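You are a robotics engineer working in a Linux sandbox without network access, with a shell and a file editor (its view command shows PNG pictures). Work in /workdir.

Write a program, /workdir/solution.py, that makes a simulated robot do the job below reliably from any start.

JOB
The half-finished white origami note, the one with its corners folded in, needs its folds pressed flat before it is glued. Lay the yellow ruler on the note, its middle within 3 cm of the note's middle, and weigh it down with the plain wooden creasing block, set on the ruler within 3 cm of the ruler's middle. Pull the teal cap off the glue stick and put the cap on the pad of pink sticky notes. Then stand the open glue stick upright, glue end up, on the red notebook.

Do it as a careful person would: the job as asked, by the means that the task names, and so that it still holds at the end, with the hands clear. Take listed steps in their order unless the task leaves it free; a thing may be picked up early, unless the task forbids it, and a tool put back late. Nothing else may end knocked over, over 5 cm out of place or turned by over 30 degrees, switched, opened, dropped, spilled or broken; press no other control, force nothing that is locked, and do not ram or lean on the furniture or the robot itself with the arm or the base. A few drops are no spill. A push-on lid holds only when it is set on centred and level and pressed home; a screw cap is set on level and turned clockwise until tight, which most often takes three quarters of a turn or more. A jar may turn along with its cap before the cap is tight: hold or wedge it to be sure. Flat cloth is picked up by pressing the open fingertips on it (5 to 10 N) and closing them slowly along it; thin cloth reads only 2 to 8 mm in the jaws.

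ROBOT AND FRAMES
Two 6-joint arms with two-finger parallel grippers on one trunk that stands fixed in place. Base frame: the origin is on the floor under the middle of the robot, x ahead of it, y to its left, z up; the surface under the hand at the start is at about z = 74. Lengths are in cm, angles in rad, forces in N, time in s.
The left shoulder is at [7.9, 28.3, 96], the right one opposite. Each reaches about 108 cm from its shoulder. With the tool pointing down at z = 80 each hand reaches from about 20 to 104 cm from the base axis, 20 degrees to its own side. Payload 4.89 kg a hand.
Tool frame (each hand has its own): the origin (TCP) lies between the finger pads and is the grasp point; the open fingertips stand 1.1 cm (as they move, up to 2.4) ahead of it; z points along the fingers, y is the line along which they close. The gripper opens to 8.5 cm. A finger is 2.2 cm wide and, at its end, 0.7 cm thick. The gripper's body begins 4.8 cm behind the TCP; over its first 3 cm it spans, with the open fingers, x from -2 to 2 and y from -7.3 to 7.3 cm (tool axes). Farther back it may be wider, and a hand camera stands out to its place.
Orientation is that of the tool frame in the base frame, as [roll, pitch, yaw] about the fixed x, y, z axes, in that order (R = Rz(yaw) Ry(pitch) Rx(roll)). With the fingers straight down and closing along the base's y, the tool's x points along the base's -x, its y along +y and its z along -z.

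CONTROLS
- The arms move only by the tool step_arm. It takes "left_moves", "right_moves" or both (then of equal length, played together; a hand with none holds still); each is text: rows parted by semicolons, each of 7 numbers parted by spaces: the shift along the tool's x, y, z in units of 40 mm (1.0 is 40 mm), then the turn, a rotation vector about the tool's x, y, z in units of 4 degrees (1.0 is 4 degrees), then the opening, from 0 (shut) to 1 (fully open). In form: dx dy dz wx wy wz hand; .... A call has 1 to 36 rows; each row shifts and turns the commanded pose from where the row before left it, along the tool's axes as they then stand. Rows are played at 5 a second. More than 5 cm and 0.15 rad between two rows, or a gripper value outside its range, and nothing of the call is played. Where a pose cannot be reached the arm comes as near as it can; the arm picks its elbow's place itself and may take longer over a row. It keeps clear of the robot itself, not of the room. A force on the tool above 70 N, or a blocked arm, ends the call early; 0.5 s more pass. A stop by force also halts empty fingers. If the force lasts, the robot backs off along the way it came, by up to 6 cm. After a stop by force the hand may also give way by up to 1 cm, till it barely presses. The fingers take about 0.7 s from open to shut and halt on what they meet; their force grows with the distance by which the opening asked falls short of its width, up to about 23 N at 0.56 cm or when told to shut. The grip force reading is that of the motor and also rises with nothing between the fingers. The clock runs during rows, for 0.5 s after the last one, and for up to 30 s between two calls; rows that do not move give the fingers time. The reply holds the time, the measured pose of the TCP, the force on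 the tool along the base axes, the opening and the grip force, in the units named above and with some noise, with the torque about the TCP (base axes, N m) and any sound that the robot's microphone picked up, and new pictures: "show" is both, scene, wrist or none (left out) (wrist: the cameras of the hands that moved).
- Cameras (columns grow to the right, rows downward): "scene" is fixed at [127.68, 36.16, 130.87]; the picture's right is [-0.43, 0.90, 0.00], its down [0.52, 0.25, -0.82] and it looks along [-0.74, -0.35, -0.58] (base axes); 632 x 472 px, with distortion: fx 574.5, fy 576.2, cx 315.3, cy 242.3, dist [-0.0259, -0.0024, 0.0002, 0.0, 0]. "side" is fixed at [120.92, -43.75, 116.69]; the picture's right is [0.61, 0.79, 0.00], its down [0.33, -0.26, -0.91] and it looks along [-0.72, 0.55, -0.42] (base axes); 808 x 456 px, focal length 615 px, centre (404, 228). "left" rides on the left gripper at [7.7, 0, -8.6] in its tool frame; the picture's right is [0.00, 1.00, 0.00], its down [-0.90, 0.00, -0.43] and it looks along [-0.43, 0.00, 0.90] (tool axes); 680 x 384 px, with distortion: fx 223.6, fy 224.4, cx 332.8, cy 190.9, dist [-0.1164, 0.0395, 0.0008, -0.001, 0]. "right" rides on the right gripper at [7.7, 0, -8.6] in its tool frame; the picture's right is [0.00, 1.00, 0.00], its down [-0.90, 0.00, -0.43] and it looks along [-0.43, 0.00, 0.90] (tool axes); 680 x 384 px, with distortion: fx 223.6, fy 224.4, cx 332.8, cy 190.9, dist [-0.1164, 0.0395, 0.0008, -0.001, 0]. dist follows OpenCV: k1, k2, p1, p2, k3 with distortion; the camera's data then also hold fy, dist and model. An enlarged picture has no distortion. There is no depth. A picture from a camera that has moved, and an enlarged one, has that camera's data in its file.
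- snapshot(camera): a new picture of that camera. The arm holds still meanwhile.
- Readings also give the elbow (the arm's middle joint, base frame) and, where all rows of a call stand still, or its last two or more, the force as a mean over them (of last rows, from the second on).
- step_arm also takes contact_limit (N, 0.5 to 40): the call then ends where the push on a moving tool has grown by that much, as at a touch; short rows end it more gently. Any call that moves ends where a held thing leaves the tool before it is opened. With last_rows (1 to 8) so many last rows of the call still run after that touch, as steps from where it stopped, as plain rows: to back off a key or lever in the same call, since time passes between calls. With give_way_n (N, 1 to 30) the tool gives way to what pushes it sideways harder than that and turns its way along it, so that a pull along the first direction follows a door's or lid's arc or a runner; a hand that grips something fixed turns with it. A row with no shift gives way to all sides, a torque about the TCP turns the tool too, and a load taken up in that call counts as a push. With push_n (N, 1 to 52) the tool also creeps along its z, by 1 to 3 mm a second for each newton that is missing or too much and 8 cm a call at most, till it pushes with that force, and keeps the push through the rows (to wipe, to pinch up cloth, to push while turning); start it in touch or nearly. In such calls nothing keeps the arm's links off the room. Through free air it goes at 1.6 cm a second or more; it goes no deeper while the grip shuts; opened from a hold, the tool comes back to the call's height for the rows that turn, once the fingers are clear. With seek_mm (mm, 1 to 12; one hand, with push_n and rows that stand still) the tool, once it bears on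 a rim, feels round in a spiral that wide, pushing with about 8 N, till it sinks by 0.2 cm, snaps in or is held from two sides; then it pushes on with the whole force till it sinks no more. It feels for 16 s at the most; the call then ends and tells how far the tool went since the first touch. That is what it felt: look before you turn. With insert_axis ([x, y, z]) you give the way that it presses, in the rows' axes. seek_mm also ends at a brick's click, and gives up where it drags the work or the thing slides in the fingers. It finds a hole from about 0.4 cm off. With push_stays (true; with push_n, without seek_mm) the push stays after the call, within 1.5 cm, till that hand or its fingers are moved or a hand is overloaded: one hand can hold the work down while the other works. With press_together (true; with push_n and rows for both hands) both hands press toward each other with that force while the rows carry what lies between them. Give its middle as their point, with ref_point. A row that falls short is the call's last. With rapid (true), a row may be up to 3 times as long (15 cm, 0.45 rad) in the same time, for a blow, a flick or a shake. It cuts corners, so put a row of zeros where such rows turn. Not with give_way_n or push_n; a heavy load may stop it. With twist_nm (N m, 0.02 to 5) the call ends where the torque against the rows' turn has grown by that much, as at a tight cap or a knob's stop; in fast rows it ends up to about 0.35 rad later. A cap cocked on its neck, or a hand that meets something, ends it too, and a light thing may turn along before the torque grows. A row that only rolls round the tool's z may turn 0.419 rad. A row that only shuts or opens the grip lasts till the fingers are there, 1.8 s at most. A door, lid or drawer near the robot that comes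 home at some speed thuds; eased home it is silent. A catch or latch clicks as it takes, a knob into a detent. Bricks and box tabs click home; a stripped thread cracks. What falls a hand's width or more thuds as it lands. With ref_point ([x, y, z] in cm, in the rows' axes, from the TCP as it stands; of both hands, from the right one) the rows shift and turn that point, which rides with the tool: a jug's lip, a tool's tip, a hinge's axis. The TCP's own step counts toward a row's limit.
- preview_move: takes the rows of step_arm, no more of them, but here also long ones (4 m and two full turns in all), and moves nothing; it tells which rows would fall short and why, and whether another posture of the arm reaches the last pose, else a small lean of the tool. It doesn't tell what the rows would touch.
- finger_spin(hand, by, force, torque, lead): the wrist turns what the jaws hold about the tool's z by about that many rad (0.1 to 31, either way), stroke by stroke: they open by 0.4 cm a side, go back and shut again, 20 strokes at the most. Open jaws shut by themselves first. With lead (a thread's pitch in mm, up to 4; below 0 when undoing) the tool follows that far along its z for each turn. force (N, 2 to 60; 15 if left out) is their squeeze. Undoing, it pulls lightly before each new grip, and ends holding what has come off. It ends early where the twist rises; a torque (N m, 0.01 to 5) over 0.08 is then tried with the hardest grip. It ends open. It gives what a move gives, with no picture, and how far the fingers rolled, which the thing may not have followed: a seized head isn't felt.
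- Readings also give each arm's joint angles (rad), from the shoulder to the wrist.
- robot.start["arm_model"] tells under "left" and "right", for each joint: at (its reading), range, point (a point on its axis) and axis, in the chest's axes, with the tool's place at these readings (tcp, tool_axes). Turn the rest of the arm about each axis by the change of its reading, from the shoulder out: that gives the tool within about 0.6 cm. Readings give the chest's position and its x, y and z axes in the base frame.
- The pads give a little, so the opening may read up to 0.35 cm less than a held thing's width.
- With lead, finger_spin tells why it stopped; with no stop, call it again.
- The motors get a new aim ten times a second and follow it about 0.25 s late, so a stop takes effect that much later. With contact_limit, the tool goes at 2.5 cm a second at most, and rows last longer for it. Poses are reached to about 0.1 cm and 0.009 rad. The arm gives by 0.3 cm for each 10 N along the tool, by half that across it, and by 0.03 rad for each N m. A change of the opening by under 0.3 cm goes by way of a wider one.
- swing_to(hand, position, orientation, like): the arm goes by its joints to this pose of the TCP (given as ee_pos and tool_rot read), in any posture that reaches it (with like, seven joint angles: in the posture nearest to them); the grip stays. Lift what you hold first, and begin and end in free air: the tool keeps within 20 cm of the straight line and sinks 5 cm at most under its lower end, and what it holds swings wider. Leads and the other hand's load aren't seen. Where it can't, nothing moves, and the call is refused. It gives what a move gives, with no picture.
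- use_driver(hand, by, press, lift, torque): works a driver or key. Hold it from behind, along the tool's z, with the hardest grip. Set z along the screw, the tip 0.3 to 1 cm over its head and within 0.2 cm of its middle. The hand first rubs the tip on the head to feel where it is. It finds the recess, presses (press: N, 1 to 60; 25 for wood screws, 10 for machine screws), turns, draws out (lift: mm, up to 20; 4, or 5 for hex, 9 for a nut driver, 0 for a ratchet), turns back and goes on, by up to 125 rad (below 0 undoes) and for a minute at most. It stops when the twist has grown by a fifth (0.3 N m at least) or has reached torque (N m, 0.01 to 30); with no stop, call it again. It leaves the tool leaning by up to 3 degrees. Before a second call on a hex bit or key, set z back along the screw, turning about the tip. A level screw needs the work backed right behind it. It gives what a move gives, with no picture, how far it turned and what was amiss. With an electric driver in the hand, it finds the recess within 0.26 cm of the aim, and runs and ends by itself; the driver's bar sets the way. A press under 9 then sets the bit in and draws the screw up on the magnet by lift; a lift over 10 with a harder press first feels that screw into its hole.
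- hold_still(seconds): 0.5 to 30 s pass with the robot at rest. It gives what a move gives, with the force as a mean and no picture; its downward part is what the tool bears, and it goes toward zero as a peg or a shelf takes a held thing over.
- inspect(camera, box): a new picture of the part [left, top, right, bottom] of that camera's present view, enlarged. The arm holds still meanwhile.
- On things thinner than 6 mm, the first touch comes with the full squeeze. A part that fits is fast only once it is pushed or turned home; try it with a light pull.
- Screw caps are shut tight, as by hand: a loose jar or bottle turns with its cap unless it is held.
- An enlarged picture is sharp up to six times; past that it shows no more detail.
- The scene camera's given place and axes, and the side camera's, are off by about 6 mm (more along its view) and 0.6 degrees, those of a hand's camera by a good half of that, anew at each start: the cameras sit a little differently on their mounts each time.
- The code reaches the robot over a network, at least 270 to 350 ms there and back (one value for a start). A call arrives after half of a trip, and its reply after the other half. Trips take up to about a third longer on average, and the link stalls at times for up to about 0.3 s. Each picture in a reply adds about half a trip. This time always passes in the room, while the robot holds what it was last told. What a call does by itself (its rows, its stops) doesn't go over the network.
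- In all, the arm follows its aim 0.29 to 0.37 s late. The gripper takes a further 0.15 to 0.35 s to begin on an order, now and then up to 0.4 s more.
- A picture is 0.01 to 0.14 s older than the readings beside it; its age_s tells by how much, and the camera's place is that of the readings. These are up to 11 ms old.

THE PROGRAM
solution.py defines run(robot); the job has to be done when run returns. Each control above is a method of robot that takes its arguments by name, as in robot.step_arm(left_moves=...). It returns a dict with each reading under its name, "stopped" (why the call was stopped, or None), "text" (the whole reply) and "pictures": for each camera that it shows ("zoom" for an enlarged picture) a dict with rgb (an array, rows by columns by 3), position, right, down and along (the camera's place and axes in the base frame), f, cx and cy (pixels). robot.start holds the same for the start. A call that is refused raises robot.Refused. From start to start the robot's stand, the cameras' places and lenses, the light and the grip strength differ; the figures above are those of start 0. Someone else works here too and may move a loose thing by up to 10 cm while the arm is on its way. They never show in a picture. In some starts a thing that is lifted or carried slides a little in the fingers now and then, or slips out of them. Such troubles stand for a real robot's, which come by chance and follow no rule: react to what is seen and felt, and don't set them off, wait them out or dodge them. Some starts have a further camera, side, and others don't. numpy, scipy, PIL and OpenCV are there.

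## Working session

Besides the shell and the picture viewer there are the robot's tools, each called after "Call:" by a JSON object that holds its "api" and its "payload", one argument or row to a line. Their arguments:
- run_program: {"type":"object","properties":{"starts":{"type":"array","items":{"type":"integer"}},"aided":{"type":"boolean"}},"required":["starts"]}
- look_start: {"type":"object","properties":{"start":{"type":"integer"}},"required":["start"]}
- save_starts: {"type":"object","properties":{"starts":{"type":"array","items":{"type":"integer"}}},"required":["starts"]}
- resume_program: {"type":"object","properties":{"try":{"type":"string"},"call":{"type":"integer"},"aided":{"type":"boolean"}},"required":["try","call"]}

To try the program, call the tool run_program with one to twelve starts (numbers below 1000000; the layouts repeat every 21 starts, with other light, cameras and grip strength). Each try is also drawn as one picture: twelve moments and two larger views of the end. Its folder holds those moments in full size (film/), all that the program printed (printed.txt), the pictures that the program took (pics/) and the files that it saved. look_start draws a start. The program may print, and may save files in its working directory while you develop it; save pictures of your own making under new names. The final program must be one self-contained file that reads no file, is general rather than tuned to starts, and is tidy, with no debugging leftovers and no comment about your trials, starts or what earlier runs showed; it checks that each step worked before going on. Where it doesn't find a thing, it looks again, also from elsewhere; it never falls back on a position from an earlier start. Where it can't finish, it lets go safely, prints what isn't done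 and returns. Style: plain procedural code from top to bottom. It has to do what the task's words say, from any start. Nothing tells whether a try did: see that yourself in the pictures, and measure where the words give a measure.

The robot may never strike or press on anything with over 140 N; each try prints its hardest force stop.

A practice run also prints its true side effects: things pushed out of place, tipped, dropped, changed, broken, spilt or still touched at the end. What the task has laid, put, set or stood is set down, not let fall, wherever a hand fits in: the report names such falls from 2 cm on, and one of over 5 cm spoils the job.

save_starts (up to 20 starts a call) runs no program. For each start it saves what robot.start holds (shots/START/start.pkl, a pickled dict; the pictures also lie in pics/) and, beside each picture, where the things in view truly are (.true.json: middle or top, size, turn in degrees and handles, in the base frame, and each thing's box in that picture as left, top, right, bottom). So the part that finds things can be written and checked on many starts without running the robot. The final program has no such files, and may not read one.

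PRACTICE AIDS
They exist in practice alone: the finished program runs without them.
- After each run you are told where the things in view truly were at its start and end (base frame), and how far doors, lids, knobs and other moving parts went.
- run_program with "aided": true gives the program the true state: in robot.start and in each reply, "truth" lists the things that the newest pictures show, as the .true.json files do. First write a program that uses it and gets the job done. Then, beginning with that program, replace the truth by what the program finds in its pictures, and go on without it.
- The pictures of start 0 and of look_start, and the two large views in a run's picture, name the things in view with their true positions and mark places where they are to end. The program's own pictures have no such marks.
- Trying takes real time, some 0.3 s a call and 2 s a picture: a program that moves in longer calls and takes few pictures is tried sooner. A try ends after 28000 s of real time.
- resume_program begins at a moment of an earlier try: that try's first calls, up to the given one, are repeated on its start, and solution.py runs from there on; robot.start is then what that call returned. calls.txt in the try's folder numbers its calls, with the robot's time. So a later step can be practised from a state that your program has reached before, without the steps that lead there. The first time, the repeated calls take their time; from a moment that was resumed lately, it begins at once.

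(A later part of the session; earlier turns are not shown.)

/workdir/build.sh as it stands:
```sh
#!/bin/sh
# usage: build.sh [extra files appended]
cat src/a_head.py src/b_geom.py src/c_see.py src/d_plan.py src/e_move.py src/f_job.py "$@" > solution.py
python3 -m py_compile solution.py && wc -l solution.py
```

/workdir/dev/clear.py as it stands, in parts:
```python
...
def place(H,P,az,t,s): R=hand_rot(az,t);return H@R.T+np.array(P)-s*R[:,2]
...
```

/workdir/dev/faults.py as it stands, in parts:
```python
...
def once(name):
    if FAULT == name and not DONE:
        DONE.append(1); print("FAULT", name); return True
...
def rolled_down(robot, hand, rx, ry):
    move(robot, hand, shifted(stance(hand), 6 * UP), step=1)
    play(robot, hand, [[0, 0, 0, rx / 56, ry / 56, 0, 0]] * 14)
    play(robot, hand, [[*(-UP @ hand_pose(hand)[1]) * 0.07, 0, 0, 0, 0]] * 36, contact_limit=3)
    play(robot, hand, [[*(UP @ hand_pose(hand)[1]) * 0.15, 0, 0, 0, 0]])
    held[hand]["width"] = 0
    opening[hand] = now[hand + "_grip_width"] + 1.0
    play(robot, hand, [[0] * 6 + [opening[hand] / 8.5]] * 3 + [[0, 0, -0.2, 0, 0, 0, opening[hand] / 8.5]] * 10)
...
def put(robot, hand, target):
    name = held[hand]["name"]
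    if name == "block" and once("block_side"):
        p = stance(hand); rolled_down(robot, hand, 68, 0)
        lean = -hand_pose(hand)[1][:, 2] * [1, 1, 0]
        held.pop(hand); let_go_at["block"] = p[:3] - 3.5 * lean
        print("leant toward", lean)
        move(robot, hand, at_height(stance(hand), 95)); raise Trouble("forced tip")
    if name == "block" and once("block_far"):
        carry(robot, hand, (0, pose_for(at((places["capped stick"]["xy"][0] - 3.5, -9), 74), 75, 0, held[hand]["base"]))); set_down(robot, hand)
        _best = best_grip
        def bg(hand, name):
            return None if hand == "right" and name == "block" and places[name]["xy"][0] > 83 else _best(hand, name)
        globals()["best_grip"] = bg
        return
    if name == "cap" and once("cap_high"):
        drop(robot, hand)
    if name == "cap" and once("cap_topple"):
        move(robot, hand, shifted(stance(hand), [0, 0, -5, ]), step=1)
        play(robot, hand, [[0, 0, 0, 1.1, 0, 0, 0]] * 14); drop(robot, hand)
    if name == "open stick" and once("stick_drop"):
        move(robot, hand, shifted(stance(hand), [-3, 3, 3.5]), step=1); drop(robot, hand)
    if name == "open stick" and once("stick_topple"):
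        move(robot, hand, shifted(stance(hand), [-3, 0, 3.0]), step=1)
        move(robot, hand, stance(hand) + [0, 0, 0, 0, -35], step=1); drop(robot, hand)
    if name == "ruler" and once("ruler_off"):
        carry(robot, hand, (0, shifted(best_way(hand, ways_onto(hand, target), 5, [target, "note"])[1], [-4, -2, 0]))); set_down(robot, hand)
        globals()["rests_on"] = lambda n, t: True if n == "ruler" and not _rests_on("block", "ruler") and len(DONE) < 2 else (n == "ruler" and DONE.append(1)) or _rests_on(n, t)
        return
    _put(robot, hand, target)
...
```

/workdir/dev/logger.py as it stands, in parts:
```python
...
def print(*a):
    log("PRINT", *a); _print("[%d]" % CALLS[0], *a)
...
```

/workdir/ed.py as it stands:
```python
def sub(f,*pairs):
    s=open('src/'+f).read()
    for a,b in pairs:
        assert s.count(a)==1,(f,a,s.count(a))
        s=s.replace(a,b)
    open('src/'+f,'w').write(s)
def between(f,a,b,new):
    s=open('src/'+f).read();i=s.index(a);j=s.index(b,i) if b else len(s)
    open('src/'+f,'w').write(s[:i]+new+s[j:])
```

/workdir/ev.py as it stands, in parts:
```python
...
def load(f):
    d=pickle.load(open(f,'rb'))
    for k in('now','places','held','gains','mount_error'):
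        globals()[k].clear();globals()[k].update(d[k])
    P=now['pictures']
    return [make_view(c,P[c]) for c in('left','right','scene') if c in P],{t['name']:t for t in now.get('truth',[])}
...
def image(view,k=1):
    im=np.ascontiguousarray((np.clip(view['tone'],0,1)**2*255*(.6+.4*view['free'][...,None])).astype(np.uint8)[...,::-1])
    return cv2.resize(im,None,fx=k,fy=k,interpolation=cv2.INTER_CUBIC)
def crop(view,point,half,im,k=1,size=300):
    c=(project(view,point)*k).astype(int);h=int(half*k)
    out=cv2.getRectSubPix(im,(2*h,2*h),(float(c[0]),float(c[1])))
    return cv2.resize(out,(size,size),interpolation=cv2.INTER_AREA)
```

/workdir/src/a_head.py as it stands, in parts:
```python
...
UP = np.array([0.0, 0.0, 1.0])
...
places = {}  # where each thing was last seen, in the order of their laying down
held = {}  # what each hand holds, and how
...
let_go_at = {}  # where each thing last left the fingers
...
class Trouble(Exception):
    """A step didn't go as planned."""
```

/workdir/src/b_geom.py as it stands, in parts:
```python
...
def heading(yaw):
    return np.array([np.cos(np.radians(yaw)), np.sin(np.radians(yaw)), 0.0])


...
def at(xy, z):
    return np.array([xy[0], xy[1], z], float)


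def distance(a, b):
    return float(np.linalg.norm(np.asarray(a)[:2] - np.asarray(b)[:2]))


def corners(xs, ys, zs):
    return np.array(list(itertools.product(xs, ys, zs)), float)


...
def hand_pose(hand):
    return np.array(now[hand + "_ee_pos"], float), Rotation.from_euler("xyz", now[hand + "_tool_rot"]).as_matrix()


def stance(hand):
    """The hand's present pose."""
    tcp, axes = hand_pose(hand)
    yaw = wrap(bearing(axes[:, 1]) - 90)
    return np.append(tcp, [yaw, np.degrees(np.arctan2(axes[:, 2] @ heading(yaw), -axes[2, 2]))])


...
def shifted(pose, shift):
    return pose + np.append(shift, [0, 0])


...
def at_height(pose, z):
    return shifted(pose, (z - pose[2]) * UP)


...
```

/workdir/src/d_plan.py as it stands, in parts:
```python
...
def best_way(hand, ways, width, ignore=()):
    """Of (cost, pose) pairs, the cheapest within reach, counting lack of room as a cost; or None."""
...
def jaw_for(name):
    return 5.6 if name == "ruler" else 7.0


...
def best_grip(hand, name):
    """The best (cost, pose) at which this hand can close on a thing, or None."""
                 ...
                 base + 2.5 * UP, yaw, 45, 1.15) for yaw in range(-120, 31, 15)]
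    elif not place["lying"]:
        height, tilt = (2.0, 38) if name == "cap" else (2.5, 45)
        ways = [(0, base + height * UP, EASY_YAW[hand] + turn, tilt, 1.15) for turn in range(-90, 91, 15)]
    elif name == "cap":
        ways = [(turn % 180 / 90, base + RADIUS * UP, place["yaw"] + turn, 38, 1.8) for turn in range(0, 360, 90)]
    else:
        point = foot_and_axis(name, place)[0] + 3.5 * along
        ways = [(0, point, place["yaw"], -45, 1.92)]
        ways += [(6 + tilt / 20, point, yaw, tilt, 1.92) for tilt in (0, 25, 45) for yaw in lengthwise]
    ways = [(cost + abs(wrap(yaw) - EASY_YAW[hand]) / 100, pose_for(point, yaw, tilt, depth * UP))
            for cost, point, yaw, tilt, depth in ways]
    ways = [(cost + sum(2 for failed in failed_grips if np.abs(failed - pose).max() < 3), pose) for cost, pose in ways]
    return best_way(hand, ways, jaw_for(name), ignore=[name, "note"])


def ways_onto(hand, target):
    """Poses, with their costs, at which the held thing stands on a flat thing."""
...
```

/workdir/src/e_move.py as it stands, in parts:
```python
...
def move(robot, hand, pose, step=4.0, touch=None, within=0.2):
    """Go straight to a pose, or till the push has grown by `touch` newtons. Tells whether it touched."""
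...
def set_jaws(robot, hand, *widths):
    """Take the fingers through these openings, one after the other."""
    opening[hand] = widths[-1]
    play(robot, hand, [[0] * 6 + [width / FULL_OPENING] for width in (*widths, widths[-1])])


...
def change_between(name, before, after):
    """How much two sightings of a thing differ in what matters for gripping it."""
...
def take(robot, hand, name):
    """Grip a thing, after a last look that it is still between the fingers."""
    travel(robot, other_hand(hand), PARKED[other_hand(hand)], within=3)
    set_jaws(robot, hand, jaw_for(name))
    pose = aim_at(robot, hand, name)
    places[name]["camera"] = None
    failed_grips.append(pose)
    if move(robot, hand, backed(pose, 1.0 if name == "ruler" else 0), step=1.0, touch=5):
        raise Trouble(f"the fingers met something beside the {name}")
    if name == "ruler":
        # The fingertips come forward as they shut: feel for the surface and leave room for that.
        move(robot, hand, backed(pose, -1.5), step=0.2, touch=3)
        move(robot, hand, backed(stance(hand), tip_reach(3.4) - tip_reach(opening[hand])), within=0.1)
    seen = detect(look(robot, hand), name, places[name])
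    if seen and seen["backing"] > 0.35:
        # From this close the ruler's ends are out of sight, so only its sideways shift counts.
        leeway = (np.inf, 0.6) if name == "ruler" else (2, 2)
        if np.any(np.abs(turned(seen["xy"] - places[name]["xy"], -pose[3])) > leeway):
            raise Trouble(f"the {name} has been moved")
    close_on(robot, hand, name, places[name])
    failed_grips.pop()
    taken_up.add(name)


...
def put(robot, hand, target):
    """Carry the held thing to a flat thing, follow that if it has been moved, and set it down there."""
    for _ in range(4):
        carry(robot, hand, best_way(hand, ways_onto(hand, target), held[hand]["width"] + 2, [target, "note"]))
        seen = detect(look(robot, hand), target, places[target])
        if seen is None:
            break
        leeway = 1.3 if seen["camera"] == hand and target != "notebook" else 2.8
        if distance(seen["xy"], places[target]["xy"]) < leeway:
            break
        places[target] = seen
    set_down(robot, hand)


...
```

```bash
cd /workdir && short(){ cut -c1-${2:-135} | sed 's/stopped in row/ST/; s/(right hand)//; s/(left hand)//; s/  */ /g'; }; echo == 1001; grep -B1 "ruler has been moved" runs/009_start1001/log.txt | short; sed -n '/FAULT/,$p' runs/009_start1001/log.txt | grep -E "DET [0-9]+ block|CALL (take|carry)|w[23]\.|PRINT" | short | head -16; echo == 1002; sed -n '/FAULT/,$p' runs/009_start1002/log.txt | grep -E "DET [0-9]+ (cap|open)|CALL (take|carry)|w[0-3]\.|PRINT" | short | head -32;
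```

```text
== 1001
DET 16 ruler near [68.19 17.03] z74.0 yaw 90 scene s0.79 b0.47 TRUE [68.5 17.2 74.1] yaw -91.0 tilt 0 err 0.35 2.0s
PRINT Trouble: the ruler has been moved
PRINT FAULT block_side
 77 t292.8 R7 [80.12 7.41 82.51 89.93 -0.29] w3.27 F[-0.6, -0.2, -0.3] 
 78 t294.0 R1 [80.27 7.25 82.69 89.93 -0.29] w3.27 F[-0.4, 1.1, -1.4] 
 79 t297.7 R14 [80.07 7.09 82.74 89.82 0.82] w3.27 F[-0.5, 0.5, 0.5] 
 80 t301.8 R36 [80.31 7.15 82.12 88.82 3.44] w3.27 F[-1.4, 0.2, 0.2] 3 ST 13 : the arm was blocked; the com
PRINT Trouble: the right arm was stopped: ST 13 : the arm was blocked; the commanded pose is now the measured o
 81 t303.3 R3 [80.33 7.14 82.12 88.82 3.44] w3.27 F[0.8, -0.6, -0.3] 
 82 t311.5 R36 [80.31 7.22 77.37 88.6 3.25] w3.27 F[0.0, 0.7, -1.0] 3 
 83 t313.1 R36 [80.35 7.22 77.34 88.57 3.12] w3.27 F[-1.1, -0.6, -0.3] 3 ST 4 : the force on the tool chang
DET 89 block near [81.77 6.98] z74.0 yaw 90 right s0.65 b1.27 TRUE [81.8 7. 75.2] yaw -90.0 tilt 0 err 0.04 0.6s
CALL take right block
DET 97 block near [82.04 7.2 ] z74.0 yaw 90 right s0.74 b0.90 TRUE [81.8 7. 75.2] yaw -90.0 tilt 0 err 0.31 0.5s
DET 99 block near [81.98 7.25] z74.0 yaw 90 right s0.78 b0.96 TRUE [81.8 7. 75.2] yaw -90.0 tilt 0 err 0.31 0.7s
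DET 102 block near [82.1 7.06] z74.0 yaw 97 right s0.68 b0.86 TRUE [81.8 7. 75.2] yaw -90.0 tilt 0 err 0.31 0.7s
 103 t374.4 R6 [82.05 7.13 76.75 90.28 0.29] w3.23 F[-0.1, 0.1, 3.0] 
CALL carry right (np.float64(1.7312091439897146), array([ 81.81, -17.85, 77.3 , 119.66, 0. ]))
== 1002
PRINT FAULT cap_high
PRINT Trouble: forced drop
 44 t182.0 L3 [ 71.51 -2.97 77.32 -90.1 45.09] w2.41 F[0.0, 0.5, -0.4] 
 45 t183.4 L36 [ 71.54 -3.03 77.32 -90.18 45.09] w2.41 F[-0.9, -0.1, 0.7] 3 ST 3 : the force on the tool ch
DET 52 open stick near [71.25 -4.03] z74.0 yaw 2 right s0.86 b1.68 TRUE [71.5 -4. 78.5] yaw -105.0 tilt 0 err 0.25 1.9s
DET 52 cap near [ 69.89 -12.36] z74.0 yaw 37 LYING right s0.79 b1.38 TRUE [ 70. -12.3 75.2] yaw -53.0 tilt 90 err 0.13 0.7s
CALL take right cap
DET 58 cap near [ 69.99 -12.55] z74.0 yaw -1 right s0.70 b0.92 TRUE [ 70. -12.3 75.2] yaw -53.0 tilt 90 err 0.25 0.9s
DET 60 cap near [ 70.01 -12.49] z74.0 yaw -5 right s0.73 b0.96 TRUE [ 70. -12.3 75.2] yaw -53.0 tilt 90 err 0.19 0.8s
DET 62 cap near [ 69.99 -12.58] z74.0 yaw -4 right s0.69 b0.91 TRUE [ 70. -12.3 75.2] yaw -53.0 tilt 90 err 0.28 0.6s
DET 65 cap near [ 70.02 -12.42] z74.0 yaw 27 LYING right s0.77 b0.93 TRUE [ 70. -12.3 75.2] yaw -53.0 tilt 90 err 0.12 1.2s
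 66 t254.4 R6 [ 69.35 -12.79 76.95 20.26 38.33] w2.49 F[1.2, -1.0, 0.4] 
CALL carry right (0.0, array([ 99.37, -13.25, 77.95, 20. , 38. ]))
 67 t256.6 R5 [ 69.54 -12.85 80.21 20.26 38.33] w2.42 F[0.0, -0.5, 0.8] 
 68 t261.5 R20 [ 99.3 -13.44 80.05 19.74 37.87] w2.42 F[-0.2, 0.0, -0.3] 
 69 t262.6 R1 [ 99.38 -13.04 80.14 20.26 37.99] w2.38 F[0.7, -0.1, 0.0] 
 70 t263.8 R1 [ 99.27 -13.1 80.14 20.26 37.99] w0.01 F[-0.3, 0.0, -0.8] ST 1 : the held thing left the t
PRINT Trouble: the cap slipped from the fingers
 71 t265.2 R3 [ 99.27 -13.1 80.14 20.26 37.99] w0.01 F[0.1, -0.3, 0.0] 
 72 t267.8 R8 [ 94.09 -15.13 87.29 20.26 37.99] w0.01 F[0.3, 0.0, 0.3] 
DET 76 open stick near [71.27 -4.05] z74.0 yaw -0 right s0.86 b1.68 TRUE [71.5 -4. 78.5] yaw -105.0 tilt 0 err 0.23 1.6s
DET 76 cap near [ 97.74 -13.38] z75.0 yaw 122 LYING left s0.40 b0.27 TRUE [ 98.1 -13.4 76.5] yaw -16.0 tilt 180 err 0.36 0.9s
CALL take right cap
DET 81 cap near [ 98.51 -13.25] z75.0 yaw 1 right s0.66 b0.55 TRUE [ 98.1 -13.4 76.5] yaw -16.0 tilt 180 err 0.43 0.9s
DET 83 cap near [ 98.09 -13.37] z75.0 yaw 12 right s0.53 b0.44 TRUE [ 98.1 -13.4 76.5] yaw -16.0 tilt 180 err 0.03 0.8s
DET 85 cap near [ 97.85 -13.49] z75.0 yaw 12 right s0.62 b0.53 TRUE [ 98.1 -13.4 76.5] yaw -16.0 tilt 180 err 0.26 0.9s
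DET 88 cap near [ 98.26 -13.42] z75.0 yaw 1 right s0.79 b0.70 TRUE [ 98.1 -13.4 76.5] yaw -16.0 tilt 180 err 0.16 0.6s
 89 t329.0 R6 [ 97.09 -13.8 78.03 19.96 38.1 ] w2.36 F[-0.4, 0.7, 0.6] 
CALL carry right (0.0, array([ 99.17, -13.49, 78.03, 20. , 38. ]))
 90 t330.8 R4 [ 97.08 -13.77 80.21 19.96 38.1 ] w2.36 F[0.7, 0.1, -0.9] 
 91 t332.1 R2 [ 99.28 -13.59 80.11 20.03 37.82] w2.36 F[0.0, 0.3, 0.1] 
 92 t333.2 R1 [ 99.27 -13.59 80.11 20.03 37.93] w2.36 F[-0.3, 0.3, 0.0] both 
```

```bash
cd /workdir && short(){ cut -c1-${2:-135} | sed 's/stopped in row/ST/; s/(right hand)//; s/(left hand)//; s/  */ /g'; }; echo == 1005; sed -n '/FAULT/,/^  70 /p' runs/009_start1005/log.txt | grep -E "DET [0-9]+ (cap|open)|CALL (take|carry)|w[0-3]\.|PRINT|stopped" | short | head -24; echo == 1010;  sed -n '/FAULT/,$p' runs/009_start1010/log.txt | grep -E "DET [0-9]+ (open)|CALL (take|carry)|PRINT|stopped" | short | head -32;
```

```text
== 1005
PRINT FAULT capped_topple
 15 t72.8 L6 [ 88.16 5.88 80.31 -45.03 44.98] w2.38 F[-0.2, -0.2, -0.6] 
 16 t76.0 L11 [88.12 5.85 80.38 15.07 45.21] w2.38 F[0.2, 0.1, -0.1] 
 17 t79.4 L12 [88.08 5.83 80.33 15.29 10.2 ] w2.38 F[0.2, -0.6, 0.4] 
PRINT Trouble: forced drop
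DET 23 capped stick near [93.19 7.6 ] z74.0 yaw 17 LYING right s0.61 b0.92 TRUE [93. 7.3 75.3] yaw -73.0 tilt 90 err 0.36 1.6s
CALL take right capped stick
DET 28 capped stick near [93. 7.54] z74.0 yaw 196 LYING right s0.41 b0.72 TRUE [93. 7.3 75.3] yaw -73.0 tilt 90 err 0.24 2.1s
DET 30 capped stick near [94.31 7.85] z74.0 yaw 16 LYING right s0.46 b0.77 TRUE [93. 7.3 75.3] yaw -73.0 tilt 90 err 1.42 2.4s
DET 32 capped stick near [94.26 7.9 ] z74.0 yaw 16 LYING right s0.42 b0.72 TRUE [93. 7.3 75.3] yaw -73.0 tilt 90 err 1.39 2.4s
DET 34 capped stick near [94.48 7.94] z74.0 yaw 16 LYING right s0.38 b0.68 TRUE [93. 7.3 75.3] yaw -73.0 tilt 90 err 1.61 2.5s
DET 36 capped stick near [93.2 8.15] z74.0 yaw 16 LYING scene s0.82 b0.49 TRUE [93. 7.3 75.3] yaw -73.0 tilt 90 err 0.87 2.1s
 37 t148.2 R6 [92.46 7.35 77.06 16.32 24.81] w2.49 F[0.5, -0.7, 0.7] 
CALL carry right (np.float64(2.7977996839241235), array([71.41, -0.83, 77.05, 90. , 25. ]))
 38 t165.9 R5 [92.47 7.33 80.23 16.33 24.69] w2.49 F[-0.8, 0.6, -0.7] 
 39 t169.0 R17 [80.03 2.54 79.97 59.89 25.21] w0.01 F[1.0, -0.2, -0.2] ST 12 : the held thing left the tool
PRINT Trouble: the capped stick slipped from the fingers
 40 t170.6 R3 [79.98 2.55 80.07 59.75 25.33] w0.01 F[0.5, 0.2, 0.0] 
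 41 t173.1 R8 [78.1 -0.77 88.19 59.72 25.44] w0.01 F[-0.9, 0.0, 0.2] 
DET 45 capped stick near [84.74 4.11] z74.0 yaw 53 LYING right s0.67 b1.45 TRUE [84.8 3.7 75.3] yaw -37.0 tilt 90 err 0.42 3.1s
CALL take right capped stick
DET 53 capped stick near [85.04 4.18] z74.0 yaw 53 LYING right s0.70 b1.00 TRUE [84.8 3.7 75.3] yaw -37.0 tilt 90 err 0.53 2.3s
DET 55 capped stick near [85.03 4.05] z74.0 yaw 52 LYING right s0.72 b1.02 TRUE [84.8 3.7 75.3] yaw -37.0 tilt 90 err 0.41 2.2s
 56 t228.8 R10 [84.18 2.96 78.01 52.57 -0.11] w6.99 F[-0.2, -0.1, 1.3] 5 ST 10 : the force on the tool chang
== 1010
PRINT FAULT stick_topple
PRINT Trouble: forced drop
DET 78 open stick near [84.1 -2.49] z74.0 yaw 325 LYING right s0.69 b0.97 TRUE [84.2 -2.3 75.3] yaw -126.0 tilt 90 err 0.22 1.8s
CALL take left open stick
DET 83 open stick near [84.14 -2.52] z74.0 yaw 323 LYING left s0.63 b0.90 TRUE [84.2 -2.3 75.3] yaw -126.0 tilt 90 err 0.22 1.9s
DET 85 open stick near [84.32 -2.12] z74.0 yaw 328 LYING left s0.62 b0.89 TRUE [84.2 -2.3 75.3] yaw -126.0 tilt 90 err 0.21 1.6s
DET 88 open stick near [76.72 -4.01] z74.0 yaw -1 left s0.68 b0.48 TRUE [84.2 -2.3 75.3] yaw -126.0 tilt 90 err 7.67 1.9s
PRINT Trouble: the open stick has been moved
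DET 93 open stick near [84.09 -2.5 ] z74.0 yaw 325 LYING right s0.69 b0.96 TRUE [84.2 -2.3 75.3] yaw -126.0 tilt 90 err 0.23 3.0s
CALL take left open stick
DET 98 open stick near [84.53 -1.73] z74.0 yaw -24 LYING left s0.63 b0.90 TRUE [84.2 -2.3 75.3] yaw -126.0 tilt 90 err 0.66 1.3s
DET 100 open stick near [84.6 -1.59] z74.0 yaw 338 LYING left s0.62 b0.89 TRUE [84.2 -2.3 75.3] yaw -126.0 tilt 90 err 0.82 2.2s
DET 103 open stick near [77.89 -4.01] z74.0 yaw -1 left s0.69 b0.49 TRUE [84.2 -2.3 75.3] yaw -126.0 tilt 90 err 6.54 2.4s
PRINT Trouble: the open stick has been moved
DET 108 open stick near [84.08 -2.48] z74.0 yaw 325 LYING right s0.69 b0.96 TRUE [84.2 -2.3 75.3] yaw -126.0 tilt 90 err 0.22 3.5s
CALL take left open stick
DET 113 open stick near [84.13 -2.5 ] z74.0 yaw 323 LYING left s0.62 b0.89 TRUE [84.2 -2.3 75.3] yaw -126.0 tilt 90 err 0.21 2.3s
DET 115 open stick near [84.12 -2.45] z74.0 yaw 323 LYING left s0.62 b0.90 TRUE [84.2 -2.3 75.3] yaw -126.0 tilt 90 err 0.17 2.5s
DET 117 open stick near [79.71 -2.8 ] z74.0 yaw 207 LYING left s0.54 b0.34 TRUE [84.2 -2.3 75.3] yaw -126.0 tilt 90 err 4.51 2.9s
CALL carry left (np.float64(1.300699710806675), array([ 85.62, 0.1 , 77.31, -90. , 0. ]))
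 121 t496.8 L36 [ 85.68 0.14 77.3 -89.99 -0. ] w2.40 F[0.2, 0.2, 0.8] 3 ST 14 : the force on the tool ch
DET 127 open stick near [85.28 -0.82] z74.0 yaw 272 LYING right s0.55 b1.12 TRUE [85.7 -0.9 75.2] yaw -180.0 tilt 90 err 0.43 2.8s
CALL take right open stick
DET 132 open stick near [85.8 -0.79] z74.0 yaw 271 LYING right s0.82 b1.10 TRUE [85.7 -0.9 75.2] yaw -180.0 tilt 90 err 0.15 1.6s
DET 134 open stick near [85.78 -0.8 ] z74.0 yaw 271 LYING right s0.84 b1.11 TRUE [85.7 -0.9 75.2] yaw -180.0 tilt 90 err 0.13 2.6s
DET 136 open stick near [85.73 -0.05] z74.0 yaw 269 LYING right s0.66 b0.88 TRUE [85.7 -0.9 75.2] yaw -180.0 tilt 90 err 0.85 2.4s
CALL carry right (np.float64(1.1638621077105424), array([ 84.33, -0.33, 78.96, -25. , 45. ]))
 140 t590.5 R36 [ 84.4 -0.41 79.27 -25.24 45.04] w2.39 F[0.4, 0.4, 1.4] 3 ST 11 : the force on the tool c
DET 146 open stick near [85.66 -1.23] z74.0 yaw -4 right s0.74 b1.53 TRUE [85.9 -1.1 78.5] yaw -130.0 tilt 0 err 0.27 2.1s
CALL take left open stick
DET 151 open stick near [85.56 -0.98] z74.0 yaw 7 left s0.71 b0.98 TRUE [85.9 -1.1 78.5] yaw -130.0 tilt 0 err 0.36 1.7s
DET 153 open stick near [85.62 -1.05] z74.0 yaw -5 left s0.71 b0.99 TRUE [85.9 -1.1 78.5] yaw -130.0 tilt 0 err 0.28 1.6s
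```

```bash
cd /workdir && cat > /tmp/t.py <<'EOF'
import os,sys; os.chdir('/workdir'); sys.path.insert(0,'.')
from ev import *
ims=[]
for r,ns in (('009_start1002',(52,58,60,62,65)),('009_start1002',(76,81,83,85,88)),):
  row=[]
  for n in ns:
    V,T=load('runs/%s/look%03d.pkl'%(r,n))
    v=[v for v in V if v['camera']=='right'][0]; c=np.array(T['glue stick cap']['centre'],float)
    im=image(v,4); d=np.linalg.norm(c-v['position'])
    row.append(crop(v,c,223*3.5/d,im,4,240))
  ims.append(np.hstack(row))
cv2.imwrite('v.png',np.vstack(ims))
EOF
python3 /tmp/t.py
```

```text
(no output)
```

View /workdir/v.png

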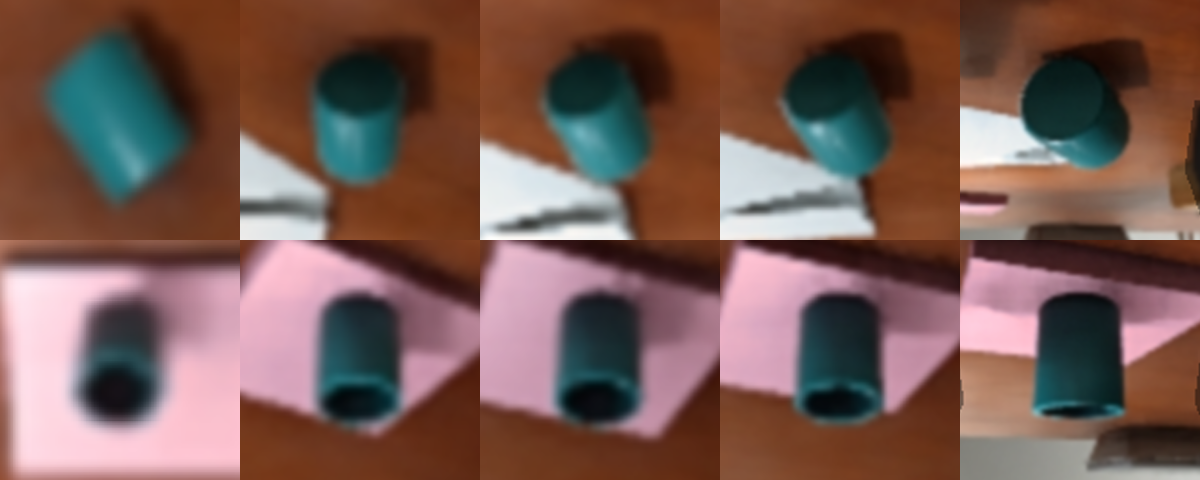

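```bash
cd /workdir && cat > /tmp/e.py <<'EOF'
import sys; sys.path.insert(0,'/workdir')
from ed import *
sub('d_plan.py',
 ('''    return 5.6 if name == "ruler" else 7.0
''','''    return 5.6 if name == "ruler" else 5.0 if places[name].get("lying") else 7.0
'''),
 ('''        ways = [(0, point, place["yaw"], -45, 1.92)]
        ways += [(6 + tilt / 20, point, yaw, tilt, 1.92) for tilt in (0, 25, 45) for yaw in lengthwise]
''','''        ways = [(0, point, place["yaw"], -45, 1.92)]
        ways += [(6 + tilt / 20, point + (tilt - 45) / 70 * UP, yaw, tilt, 1.92)
                 for tilt in (0, 25, 45) for yaw in lengthwise]
'''))
sub('e_move.py',
 ('''    if seen and seen["backing"] > 0.35:
''','''    if seen and seen["backing"] > 0.35 and not places[name].get("lying"):
'''))
s=open('dev/faults.py').read()
i=s.index('        p = stance(hand); rolled_down'); j=s.index('    if name == "block" and once("block_far")')
s=s[:i]+'''        p = stance(hand); way = heading(p[3] + 90) * (1 if "start11" in os.getcwd() else -1)
        held.pop(hand); let_go_at["block"] = p[:3]
        set_jaws(robot, hand, 4.0, 7.0)
        move(robot, hand, shifted(p, 1.5 * way + 0.5 * UP), step=0.6)
        move(robot, hand, shifted(p, 3.2 * way + 2.1 * UP), step=0.15)
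        move(robot, hand, shifted(p, 5.6 * way + 2.8 * UP), step=0.15)
        raise Trouble("forced tip")
'''+s[j:]
open('dev/faults.py','w').write(s)
EOF
python3 /tmp/e.py && ./build.sh dev/logger.py dev/faults.py
```

```text
1196 solution.py
```

Call:
{"api": "run_program", "payload": {
  "starts": [1101,1201,1007,1008,1009],
  "aided": true
}}

```text
start 1101: the program ran to its end; ended at 283 s after 73 calls; force stops 0; side effects: none; picture: runs/010_start1101/film.png
truly, at the start (base frame, cm): ruler middle [60.5, 18.9, 74.1], turned -90.0 degrees; folded note middle [77.1, -22.0, 74.4]; creasing block middle [75.0, 2.0, 75.2], turned -90.0 degrees; glue stick middle [88.0, 0.0, 78.5], turned -90.0 degrees; notebook middle [82.0, 18.0, 74.6], turned -90.0 degrees; glue stick cap middle [88.0, 0.0, 82.2], turned -90.0 degrees
truly, at the end (base frame, cm): ruler middle [76.2, -21.9, 74.2], turned -59.0 degrees; folded note middle [77.1, -22.0, 74.1]; creasing block middle [75.5, -20.5, 75.6], turned -60.0 degrees; glue stick middle [88.0, 0.0, 78.5], turned -90.0 degrees; notebook middle [82.0, 18.0, 74.6], turned -90.0 degrees; glue stick cap middle [88.0, 0.0, 82.2], turned -90.0 degrees; sticky notes middle [95.0, -13.0, 74.5], turned -90.0 degrees; hole punch lever middle [104.8, 30.0, 79.5], turned to -0.0 degrees (shut 0.0, open 27.0); pencil middle [102.9, -36.1, 82.7], turned -89.0 degrees; colored pencil middle [102.9, -36.9, 82.6], turned -90.0 degrees; colored pencil middle [102.9, -37.7, 82.7], turned -91.0 degrees; pencil pot middle [101.0, -36.9, 78.8], turned -90.0 degrees; hole punch middle [103.7, 29.9, 76.2], turned -84.0 degrees; embosser lever middle [104.4, 44.4, 78.8], turned to -0.0 degrees (shut 0.0, open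 18.0); origami square middle [65.5, 57.0, 74.0]; origami square middle [83.0, 58.5, 74.0]
truly, parts that move: hole punch lever turns from 0 (shut) to 27 (open) degrees: -0 at the start, -0 to -0 on the way, -0 at the end; embosser lever turns from 0 (shut) to 18 (open) degrees: -0 at the start, -0 to -0 on the way, -0 at the end
[39] FAULT block_side
[43] Trouble: forced tip
[73] All done.

start 1201: the program ran to its end; ended at 267 s after 69 calls; force stops 0; side effects: none; picture: runs/010_start1201/film.png
truly, at the start (base frame, cm): ruler middle [65.5, 18.9, 74.1], turned -90.0 degrees; folded note middle [82.1, -22.0, 74.4]; creasing block middle [80.0, 2.0, 75.2], turned -90.0 degrees; glue stick middle [93.0, 0.0, 78.5], turned -90.0 degrees; notebook middle [87.0, 18.0, 74.6], turned -90.0 degrees; origami square middle [70.5, 57.0, 74.0]; glue stick cap middle [93.0, 0.0, 82.2], turned -90.0 degrees
truly, at the end (base frame, cm): ruler middle [81.0, -21.7, 74.2], turned -60.0 degrees; folded note middle [82.1, -22.0, 74.1]; creasing block middle [80.8, -21.9, 75.6], turned -60.0 degrees; glue stick middle [93.0, 0.0, 78.5], turned -90.0 degrees; notebook middle [87.0, 18.0, 74.6], turned -90.0 degrees; glue stick cap middle [93.0, 0.0, 82.2], turned -90.0 degrees; sticky notes middle [100.0, -13.0, 74.5], turned -90.0 degrees; pencil middle [107.9, -36.1, 82.7], turned -89.0 degrees; origami square middle [70.5, 57.0, 74.0]; hole punch lever middle [109.8, 30.0, 79.5], turned to -0.0 degrees (shut 0.0, open 27.0); colored pencil middle [107.9, -37.7, 82.7], turned -91.0 degrees; pencil pot middle [106.0, -36.9, 78.8], turned -90.0 degrees; hole punch middle [108.7, 29.9, 76.2], turned -84.0 degrees
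truly, parts that move: hole punch lever turns from 0 (shut) to 27 (open) degrees: -0 at the start, -0 to -0 on the way, -0 at the end
[36] FAULT block_side
[40] Trouble: forced tip
[69] All done.

start 1007: the program ran to its end; ended at 426 s after 99 calls; force stops 0; side effects: none; picture: runs/010_start1007/film.png
truly, at the start (base frame, cm): ruler middle [65.5, 23.9, 74.1], turned -90.0 degrees; folded note middle [82.1, -17.0, 74.4]; creasing block middle [80.0, 7.0, 75.2], turned -90.0 degrees; glue stick middle [93.0, 5.0, 78.5], turned -90.0 degrees; notebook middle [87.0, 23.0, 74.6], turned -90.0 degrees; origami square middle [70.5, 62.0, 74.0]
truly, at the end (base frame, cm): ruler middle [65.5, 23.9, 74.1], turned -90.0 degrees; folded note middle [82.1, -17.0, 74.4]; creasing block middle [80.0, 7.0, 75.2], turned -90.0 degrees; glue stick middle [87.0, 21.8, 79.8], turned -136.0 degrees; notebook middle [87.0, 23.0, 74.6], turned -90.0 degrees; glue stick cap middle [99.5, -8.3, 76.5], turned 159.0 degrees; sticky notes middle [100.0, -8.0, 74.5], turned -90.0 degrees; pencil middle [107.9, -31.1, 82.7], turned -89.0 degrees; colored pencil middle [107.9, -32.7, 82.7], turned -91.0 degrees; pencil pot middle [106.0, -31.9, 78.8], turned -90.0 degrees; hole punch lever middle [109.8, 35.0, 79.5], turned to -0.0 degrees (shut 0.0, open 27.0)
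truly, parts that move: hole punch lever turns from 0 (shut) to 27 (open) degrees: -0 at the start, -0 to -0 on the way, -0 at the end; crayon case lid turns from 0 (shut) to 115 (open) degrees: -0 at the start, -0 to -0 on the way, -0 at the end; embosser lever turns from 0 (shut) to 18 (open) degrees: -0 at the start, -0 to -0 on the way, -0 at the end; pencil sharpener crank turns from 0 (shut) to 360 (open) degrees: 0 at the start, 0 to 0 on the way, 0 at the end
[38] FAULT pull_half
[40] Trouble: forced drop
[99] All done.

start 1008: the program ran to its end; ended at 423 s after 107 calls; force stops 0; side effects: none; picture: runs/010_start1008/film.png
truly, at the start (base frame, cm): ruler middle [60.5, 18.9, 74.1], turned -90.0 degrees; folded note middle [77.1, -22.0, 74.4]; creasing block middle [75.0, 2.0, 75.2], turned -90.0 degrees; glue stick middle [88.0, 0.0, 78.5], turned -90.0 degrees; notebook middle [82.0, 18.0, 74.6], turned -90.0 degrees; glue stick cap middle [88.0, 0.0, 82.2], turned -90.0 degrees; origami square middle [65.5, 57.0, 74.0]; sticky notes middle [95.0, -13.0, 74.5], turned -90.0 degrees
truly, at the end (base frame, cm): ruler middle [76.7, -22.6, 74.2], turned -60.0 degrees; folded note middle [76.9, -22.1, 74.1]; creasing block middle [76.6, -22.7, 75.6], turned -60.0 degrees; glue stick middle [88.0, 0.0, 78.5], turned -90.0 degrees; notebook middle [82.0, 18.0, 74.6], turned -90.0 degrees; glue stick cap middle [88.0, 0.0, 82.2], turned -90.0 degrees; sticky notes middle [95.0, -13.0, 74.5], turned -90.0 degrees; hole punch lever middle [104.8, 30.0, 79.5], turned to -0.0 degrees (shut 0.0, open 27.0); pencil middle [102.9, -36.1, 82.7], turned -89.0 degrees; colored pencil middle [102.9, -36.9, 82.6], turned -90.0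 degrees; colored pencil middle [102.9, -37.7, 82.7], turned -91.0 degrees; pencil pot middle [101.0, -36.9, 78.8], turned -90.0 degrees; hole punch middle [103.7, 29.9, 76.2], turned -84.0 degrees; embosser lever middle [104.4, 44.4, 78.8], turned to -0.0 degrees (shut 0.0, open 18.0); origami square middle [65.5, 57.0, 74.0]; origami square middle [83.0, 58.5, 74.0]
truly, parts that move: hole punch lever turns from 0 (shut) to 27 (open) degrees: -0 at the start, -0 to -0 on the way, -0 at the end; embosser lever turns from 0 (shut) to 18 (open) degrees: -0 at the start, -0 to -0 on the way, -0 at the end
[16] FAULT ruler_off
[107] All done.

start 1009: the program ran to its end; ended at 894 s after 138 calls; force stops 0; side effects: none; picture: runs/010_start1009/film.png
truly, at the start (base frame, cm): ruler middle [65.5, 18.9, 74.1], turned -90.0 degrees; folded note middle [82.1, -22.0, 74.4]; creasing block middle [80.0, 2.0, 75.2], turned -90.0 degrees; glue stick middle [93.0, 0.0, 78.5], turned -90.0 degrees; notebook middle [87.0, 18.0, 74.6], turned -90.0 degrees; origami square middle [70.5, 57.0, 74.0]; origami square middle [88.0, 58.5, 74.0]; glue stick cap middle [93.0, 0.0, 82.2], turned -90.0 degrees
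truly, at the end (base frame, cm): ruler middle [81.7, -22.1, 74.2], turned -59.0 degrees; folded note middle [82.1, -22.0, 74.1]; creasing block middle [89.1, -9.1, 75.2], turned -105.0 degrees; glue stick middle [93.0, 0.0, 78.5], turned -90.0 degrees; notebook middle [87.0, 18.0, 74.6], turned -90.0 degrees; glue stick cap middle [93.0, 0.0, 82.2], turned -90.0 degrees; sticky notes middle [100.0, -13.0, 74.5], turned -90.0 degrees; pencil middle [107.9, -36.1, 82.7], turned -89.0 degrees; origami square middle [70.5, 57.0, 74.0]; colored pencil middle [107.9, -36.9, 82.6], turned -90.0 degrees; hole punch lever middle [109.8, 30.0, 79.5], turned to -0.0 degrees (shut 0.0, open 27.0); colored pencil middle [107.9, -37.7, 82.7], turned -91.0 degrees; pencil pot middle [106.0, -36.9, 78.8], turned -90.0 degrees
truly, parts that move: hole punch lever turns from 0 (shut) to 27 (open) degrees: -0 at the start, -0 to -0 on the way, -0 at the end
[41] FAULT block_far
[52] Trouble: the block is out of reach
[56] Trouble: the block is out of reach
[60] Trouble: the block is out of reach
[64] Trouble: the block is out of reach
[68] Trouble: the block is out of reach
[72] Trouble: the block is out of reach
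[76] Trouble: the block is out of reach
[80] Trouble: the block is out of reach
[84] Trouble: the block is out of reach
[88] Trouble: the block is out of reach
[92] Trouble: the block is out of reach
[96] Trouble: the block is out of reach
[100] Trouble: the block is out of reach
[104] Trouble: the block is out of reach
[108] Trouble: the block is out of reach
[112] Trouble: the block is out of reach
[116] Trouble: the block is out of reach
[120] Trouble: the block is out of reach
[124] Trouble: the block is out of reach
[128] Trouble: the block is out of reach
[132] Trouble: the block is out of reach
[136] Trouble: the block is out of reach
[138] Not done: the block is not on the ruler
```

```bash
cd /workdir && short(){ cut -c1-${2:-135} | sed 's/stopped in row/ST/; s/(right hand)//; s/(left hand)//; s/  */ /g'; }; for s in 1101 1201; do echo == $s; sed -n '/FAULT/,$p' runs/010_start$s/log.txt | grep -E "DET [0-9]+ block|CALL (carry)|PRINT" | short | head -14; done; echo == 1007;  sed -n '/FAULT/,$p' runs/010_start1007/log.txt | grep -E "DET [0-9]+ (cap|open)|CALL (take|pull)|PRINT" | short | head -12; grep -E "DET [0-9]+ ruler" runs/010_start1101/log.txt | short
```

```text
== 1101
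PRINT FAULT block_side
PRINT Trouble: forced tip
DET 48 block near [74.94 1.99] z74.0 yaw 89 right s0.83 b1.61 TRUE [75.1 2. 75.2] yaw -90.0 tilt 0 err 0.17 1.2s
DET 53 block near [75.45 1.89] z74.0 yaw 89 right s0.85 b1.07 TRUE [75.1 2. 75.2] yaw -90.0 tilt 0 err 0.37 0.7s
DET 55 block near [75.44 2.21] z74.0 yaw 89 right s0.84 b1.06 TRUE [75.1 2. 75.2] yaw -90.0 tilt 0 err 0.40 0.7s
DET 59 block near [75.59 1.83] z74.0 yaw 95 right s0.72 b0.92 TRUE [75.1 2. 75.2] yaw -90.0 tilt 0 err 0.52 0.8s
CALL carry right (np.float64(1.7666248544455474), array([ 75.83, -22.07, 77.33, 120.18, 0. ]))
CALL carry right (np.float64(1.00810023727424), array([ 75.28, -20.28, 77.33, 120.24, 0. ]))
DET 73 block near [ 75.59 -20.13] z74.5 yaw 120 left s0.64 b1.10 TRUE [ 75.5 -20.5 75.6] yaw -60.0 tilt 0 err 0.38 0.9s
PRINT All done.
== 1201
PRINT FAULT block_side
PRINT Trouble: forced tip
DET 48 block near [79.93 1.93] z74.0 yaw 89 right s0.73 b1.46 TRUE [80.1 2. 75.2] yaw -90.0 tilt 0 err 0.19 1.3s
DET 53 block near [80.22 1.8 ] z74.0 yaw 90 right s0.81 b0.99 TRUE [80.1 2. 75.2] yaw -90.0 tilt 0 err 0.23 0.7s
DET 55 block near [80.2 2.07] z74.0 yaw 89 right s0.79 b0.98 TRUE [80.1 2. 75.2] yaw -90.0 tilt 0 err 0.12 0.7s
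DET 58 block near [80.14 2.58] z74.0 yaw 89 right s0.70 b0.50 TRUE [80.1 2. 75.2] yaw -90.0 tilt 0 err 0.58 0.7s
CALL carry right (np.float64(1.7661813890905977), array([ 80.67, -21.8 , 77.14, 120.13, 0. ]))
DET 69 block near [ 80.54 -21.58] z74.5 yaw 120 right s0.73 b1.54 TRUE [ 80.8 -21.9 75.6] yaw -60.0 tilt 0 err 0.41 1.1s
PRINT All done.
== 1007
PRINT FAULT pull_half
PRINT Trouble: forced drop
DET 49 capped stick near [85.18 -0.95] z74.0 yaw -3 right s0.74 b1.49 TRUE [85.5 -0.9 78.5] yaw -135.0 tilt 0 err 0.32 2.9s
DET 49 open stick near [85.2 -0.37] z74.0 yaw 10 left s0.44 b0.62 TRUE [85.5 -0.9 78.5] yaw -135.0 tilt 0 err 0.60 2.7s
CALL take left capped stick
DET 54 capped stick near [85.45 -0.56] z74.0 yaw 8 left s0.71 b1.01 TRUE [85.5 -0.9 78.5] yaw -135.0 tilt 0 err 0.34 2.8s
DET 56 capped stick near [85.5 -0.62] z74.0 yaw 8 left s0.70 b1.01 TRUE [85.5 -0.9 78.5] yaw -135.0 tilt 0 err 0.28 2.3s
DET 58 capped stick near [85.48 -1.15] z74.0 yaw 5 left s0.47 b0.78 TRUE [85.5 -0.9 78.5] yaw -135.0 tilt 0 err 0.25 2.6s
CALL pull_cap [85.45 -0.62 74. ] [85.45 -1.36 83.55 90.13 38. ]
DET 79 open stick near [85.21 -0.88] z74.0 yaw 5 right s0.77 b1.65 TRUE [85.5 -0.9 78.5] yaw -135.0 tilt 0 err 0.29 2.7s
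DET 79 cap near [99.26 -8.45] z75.0 yaw -7 right s0.65 b1.03 TRUE [99.5 -8.3 76.5] yaw 159.0 tilt 0 err 0.29 1.4s
CALL take left open stick
DET 4 ruler glob [60.34 18.95] z74.0 yaw 90 left s0.89 b1.19 TRUE [60.5 18.9 74.1] yaw -90.0 tilt 0 err 0.17 10.9s
DET 9 ruler near [60.65 18.47] z74.0 yaw 90 right s0.92 b1.22 TRUE [60.5 18.9 74.1] yaw -90.0 tilt 0 err 0.45 3.0s
DET 11 ruler near [60.65 18.51] z74.0 yaw 89 right s0.92 b1.24 TRUE [60.5 18.9 74.1] yaw -90.0 tilt 0 err 0.42 3.0s
DET 16 ruler near [60.61 16.26] z74.0 yaw 89 right s0.73 b1.01 TRUE [60.5 18.9 74.1] yaw -90.0 tilt 0 err 2.64 2.6s
DET 28 ruler near [ 75.84 -22.11] z74.2 yaw 120 left s0.89 b1.43 TRUE [ 76.1 -22. 74.2] yaw -59.0 tilt 0 err 0.28 3.2s
DET 48 ruler near [ 75.84 -22.08] z74.2 yaw 120 left s0.91 b1.46 TRUE [ 76.1 -22. 74.2] yaw -59.0 tilt 0 err 0.28 5.0s
DET 63 ruler near [ 75.28 -20.29] z74.2 yaw 120 right s0.64 b0.44 TRUE [ 76.1 -22. 74.2] yaw -59.0 tilt 0 err 1.90 2.3s
DET 66 ruler near None TRUE [ 76.1 -22. 74.2] yaw -59.0 tilt 0 3.0s
DET 73 ruler near [ 75.83 -21.92] z74.2 yaw 120 left s0.77 b1.09 TRUE [ 76.2 -21.9 74.2] yaw -59.0 tilt 0 err 0.37 4.2s
```

```bash
cd /workdir && cat > /tmp/e.py <<'EOF'
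import sys; sys.path.insert(0,'/workdir')
from ed import *
sub('e_move.py',
 ('''        if distance(seen["xy"], places[target]["xy"]) < leeway:
''','''        if change_between(target, places[target], seen) < leeway:
'''))
s=open('dev/faults.py').read()
i=s.index('        p = stance(hand); way'); j=s.index('    if name == "block" and once("block_far")')
s=s[:i]+'''        move(robot, hand, shifted(stance(hand), 3 * UP), step=1); move(robot, hand, stance(hand) * [1, 1, 1, 0, 0] + [0, 2, 0, 10, 0])
        p = stance(hand); rolled_down(robot, hand, 62 * (1 if "start11" in os.getcwd() else -1), 0)
        lean = -hand_pose(hand)[1][:, 2] * [1, 1, 0]
        held.pop(hand); let_go_at["block"] = p[:3] - 3.5 * lean
        print("leant toward", lean)
        move(robot, hand, at_height(stance(hand), 95)); raise Trouble("forced tip")
'''+s[j:]
s=s.replace('at((places["capped stick"]["xy"][0] - 3.5, -9), 74), 75, 0','at((84.0, 2), 74), 90, 0').replace('move(robot, hand, shifted(stance(hand), 6 * UP), step=1)\n','move(robot, hand, shifted(stance(hand), 2 * UP), step=1)\n')
open('dev/faults.py','w').write(s)
EOF
python3 /tmp/e.py && ./build.sh dev/logger.py dev/faults.py; cat > /tmp/t.py <<'EOF'
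import os,sys; os.chdir('/workdir'); sys.path.insert(0,'.')
from ev import *
V,T=load('runs/007_start14/look051.pkl')
obstacles=lambda hand,ignore=(): [ConvexHull(corners((0,1),(0,1),(0,1))).equations]
import ev; ev.obstacles=obstacles
def show(title,xs,ys,f):
    print(title,'rows x',list(xs),'cols y',list(ys))
    print(' | '.join(''.join(f(np.array([x,y],float)) for y in ys) for x in xs))
def grip(name,yaw):
    def f(xy):
        places[name]=dict(places[name],xy=xy,yaw=yaw)
        r,l=best_grip('right',name),best_grip('left',name)
        return 'B' if r and l else 'R' if r else 'L' if l else '.'
    return f
show('block',range(82,92,2),range(-8,18,4),grip('block',90))
show('stick',range(95,105,2),range(-10,16,5),grip('capped stick',0))
held['right']=dict(name='cap',tilt=38,base=np.array([1.2,0,2.7]),turn=0,parts=[])
def pad(xy):
    places['pad']=dict(places['pad'],xy=xy); w=best_way('right',ways_onto('right','pad'),4.4)
    return '.' if w is None else str(int(w[0]))
show('pad',range(100,112,2),range(-23,3,5),pad)
EOF
python3 /tmp/t.py
```

```text
1195 solution.py
block rows x [82, 84, 86, 88, 90] cols y [-8, -4, 0, 4, 8, 12, 16]
BBBBBBB | BBBBBBB | BBBBBBB | BBBBBBL | BBBBBLL
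stick rows x [95, 97, 99, 101, 103] cols y [-10, -5, 0, 5, 10, 15]
BBBBBB | BBBBBL | BBBBBL | RBBBLL | RRBLLL
pad rows x [100, 102, 104, 106, 108, 110] cols y [-23, -18, -13, -8, -3, 2]
000000 | 000000 | 00000. | 0000.. | 000... | 01....
```

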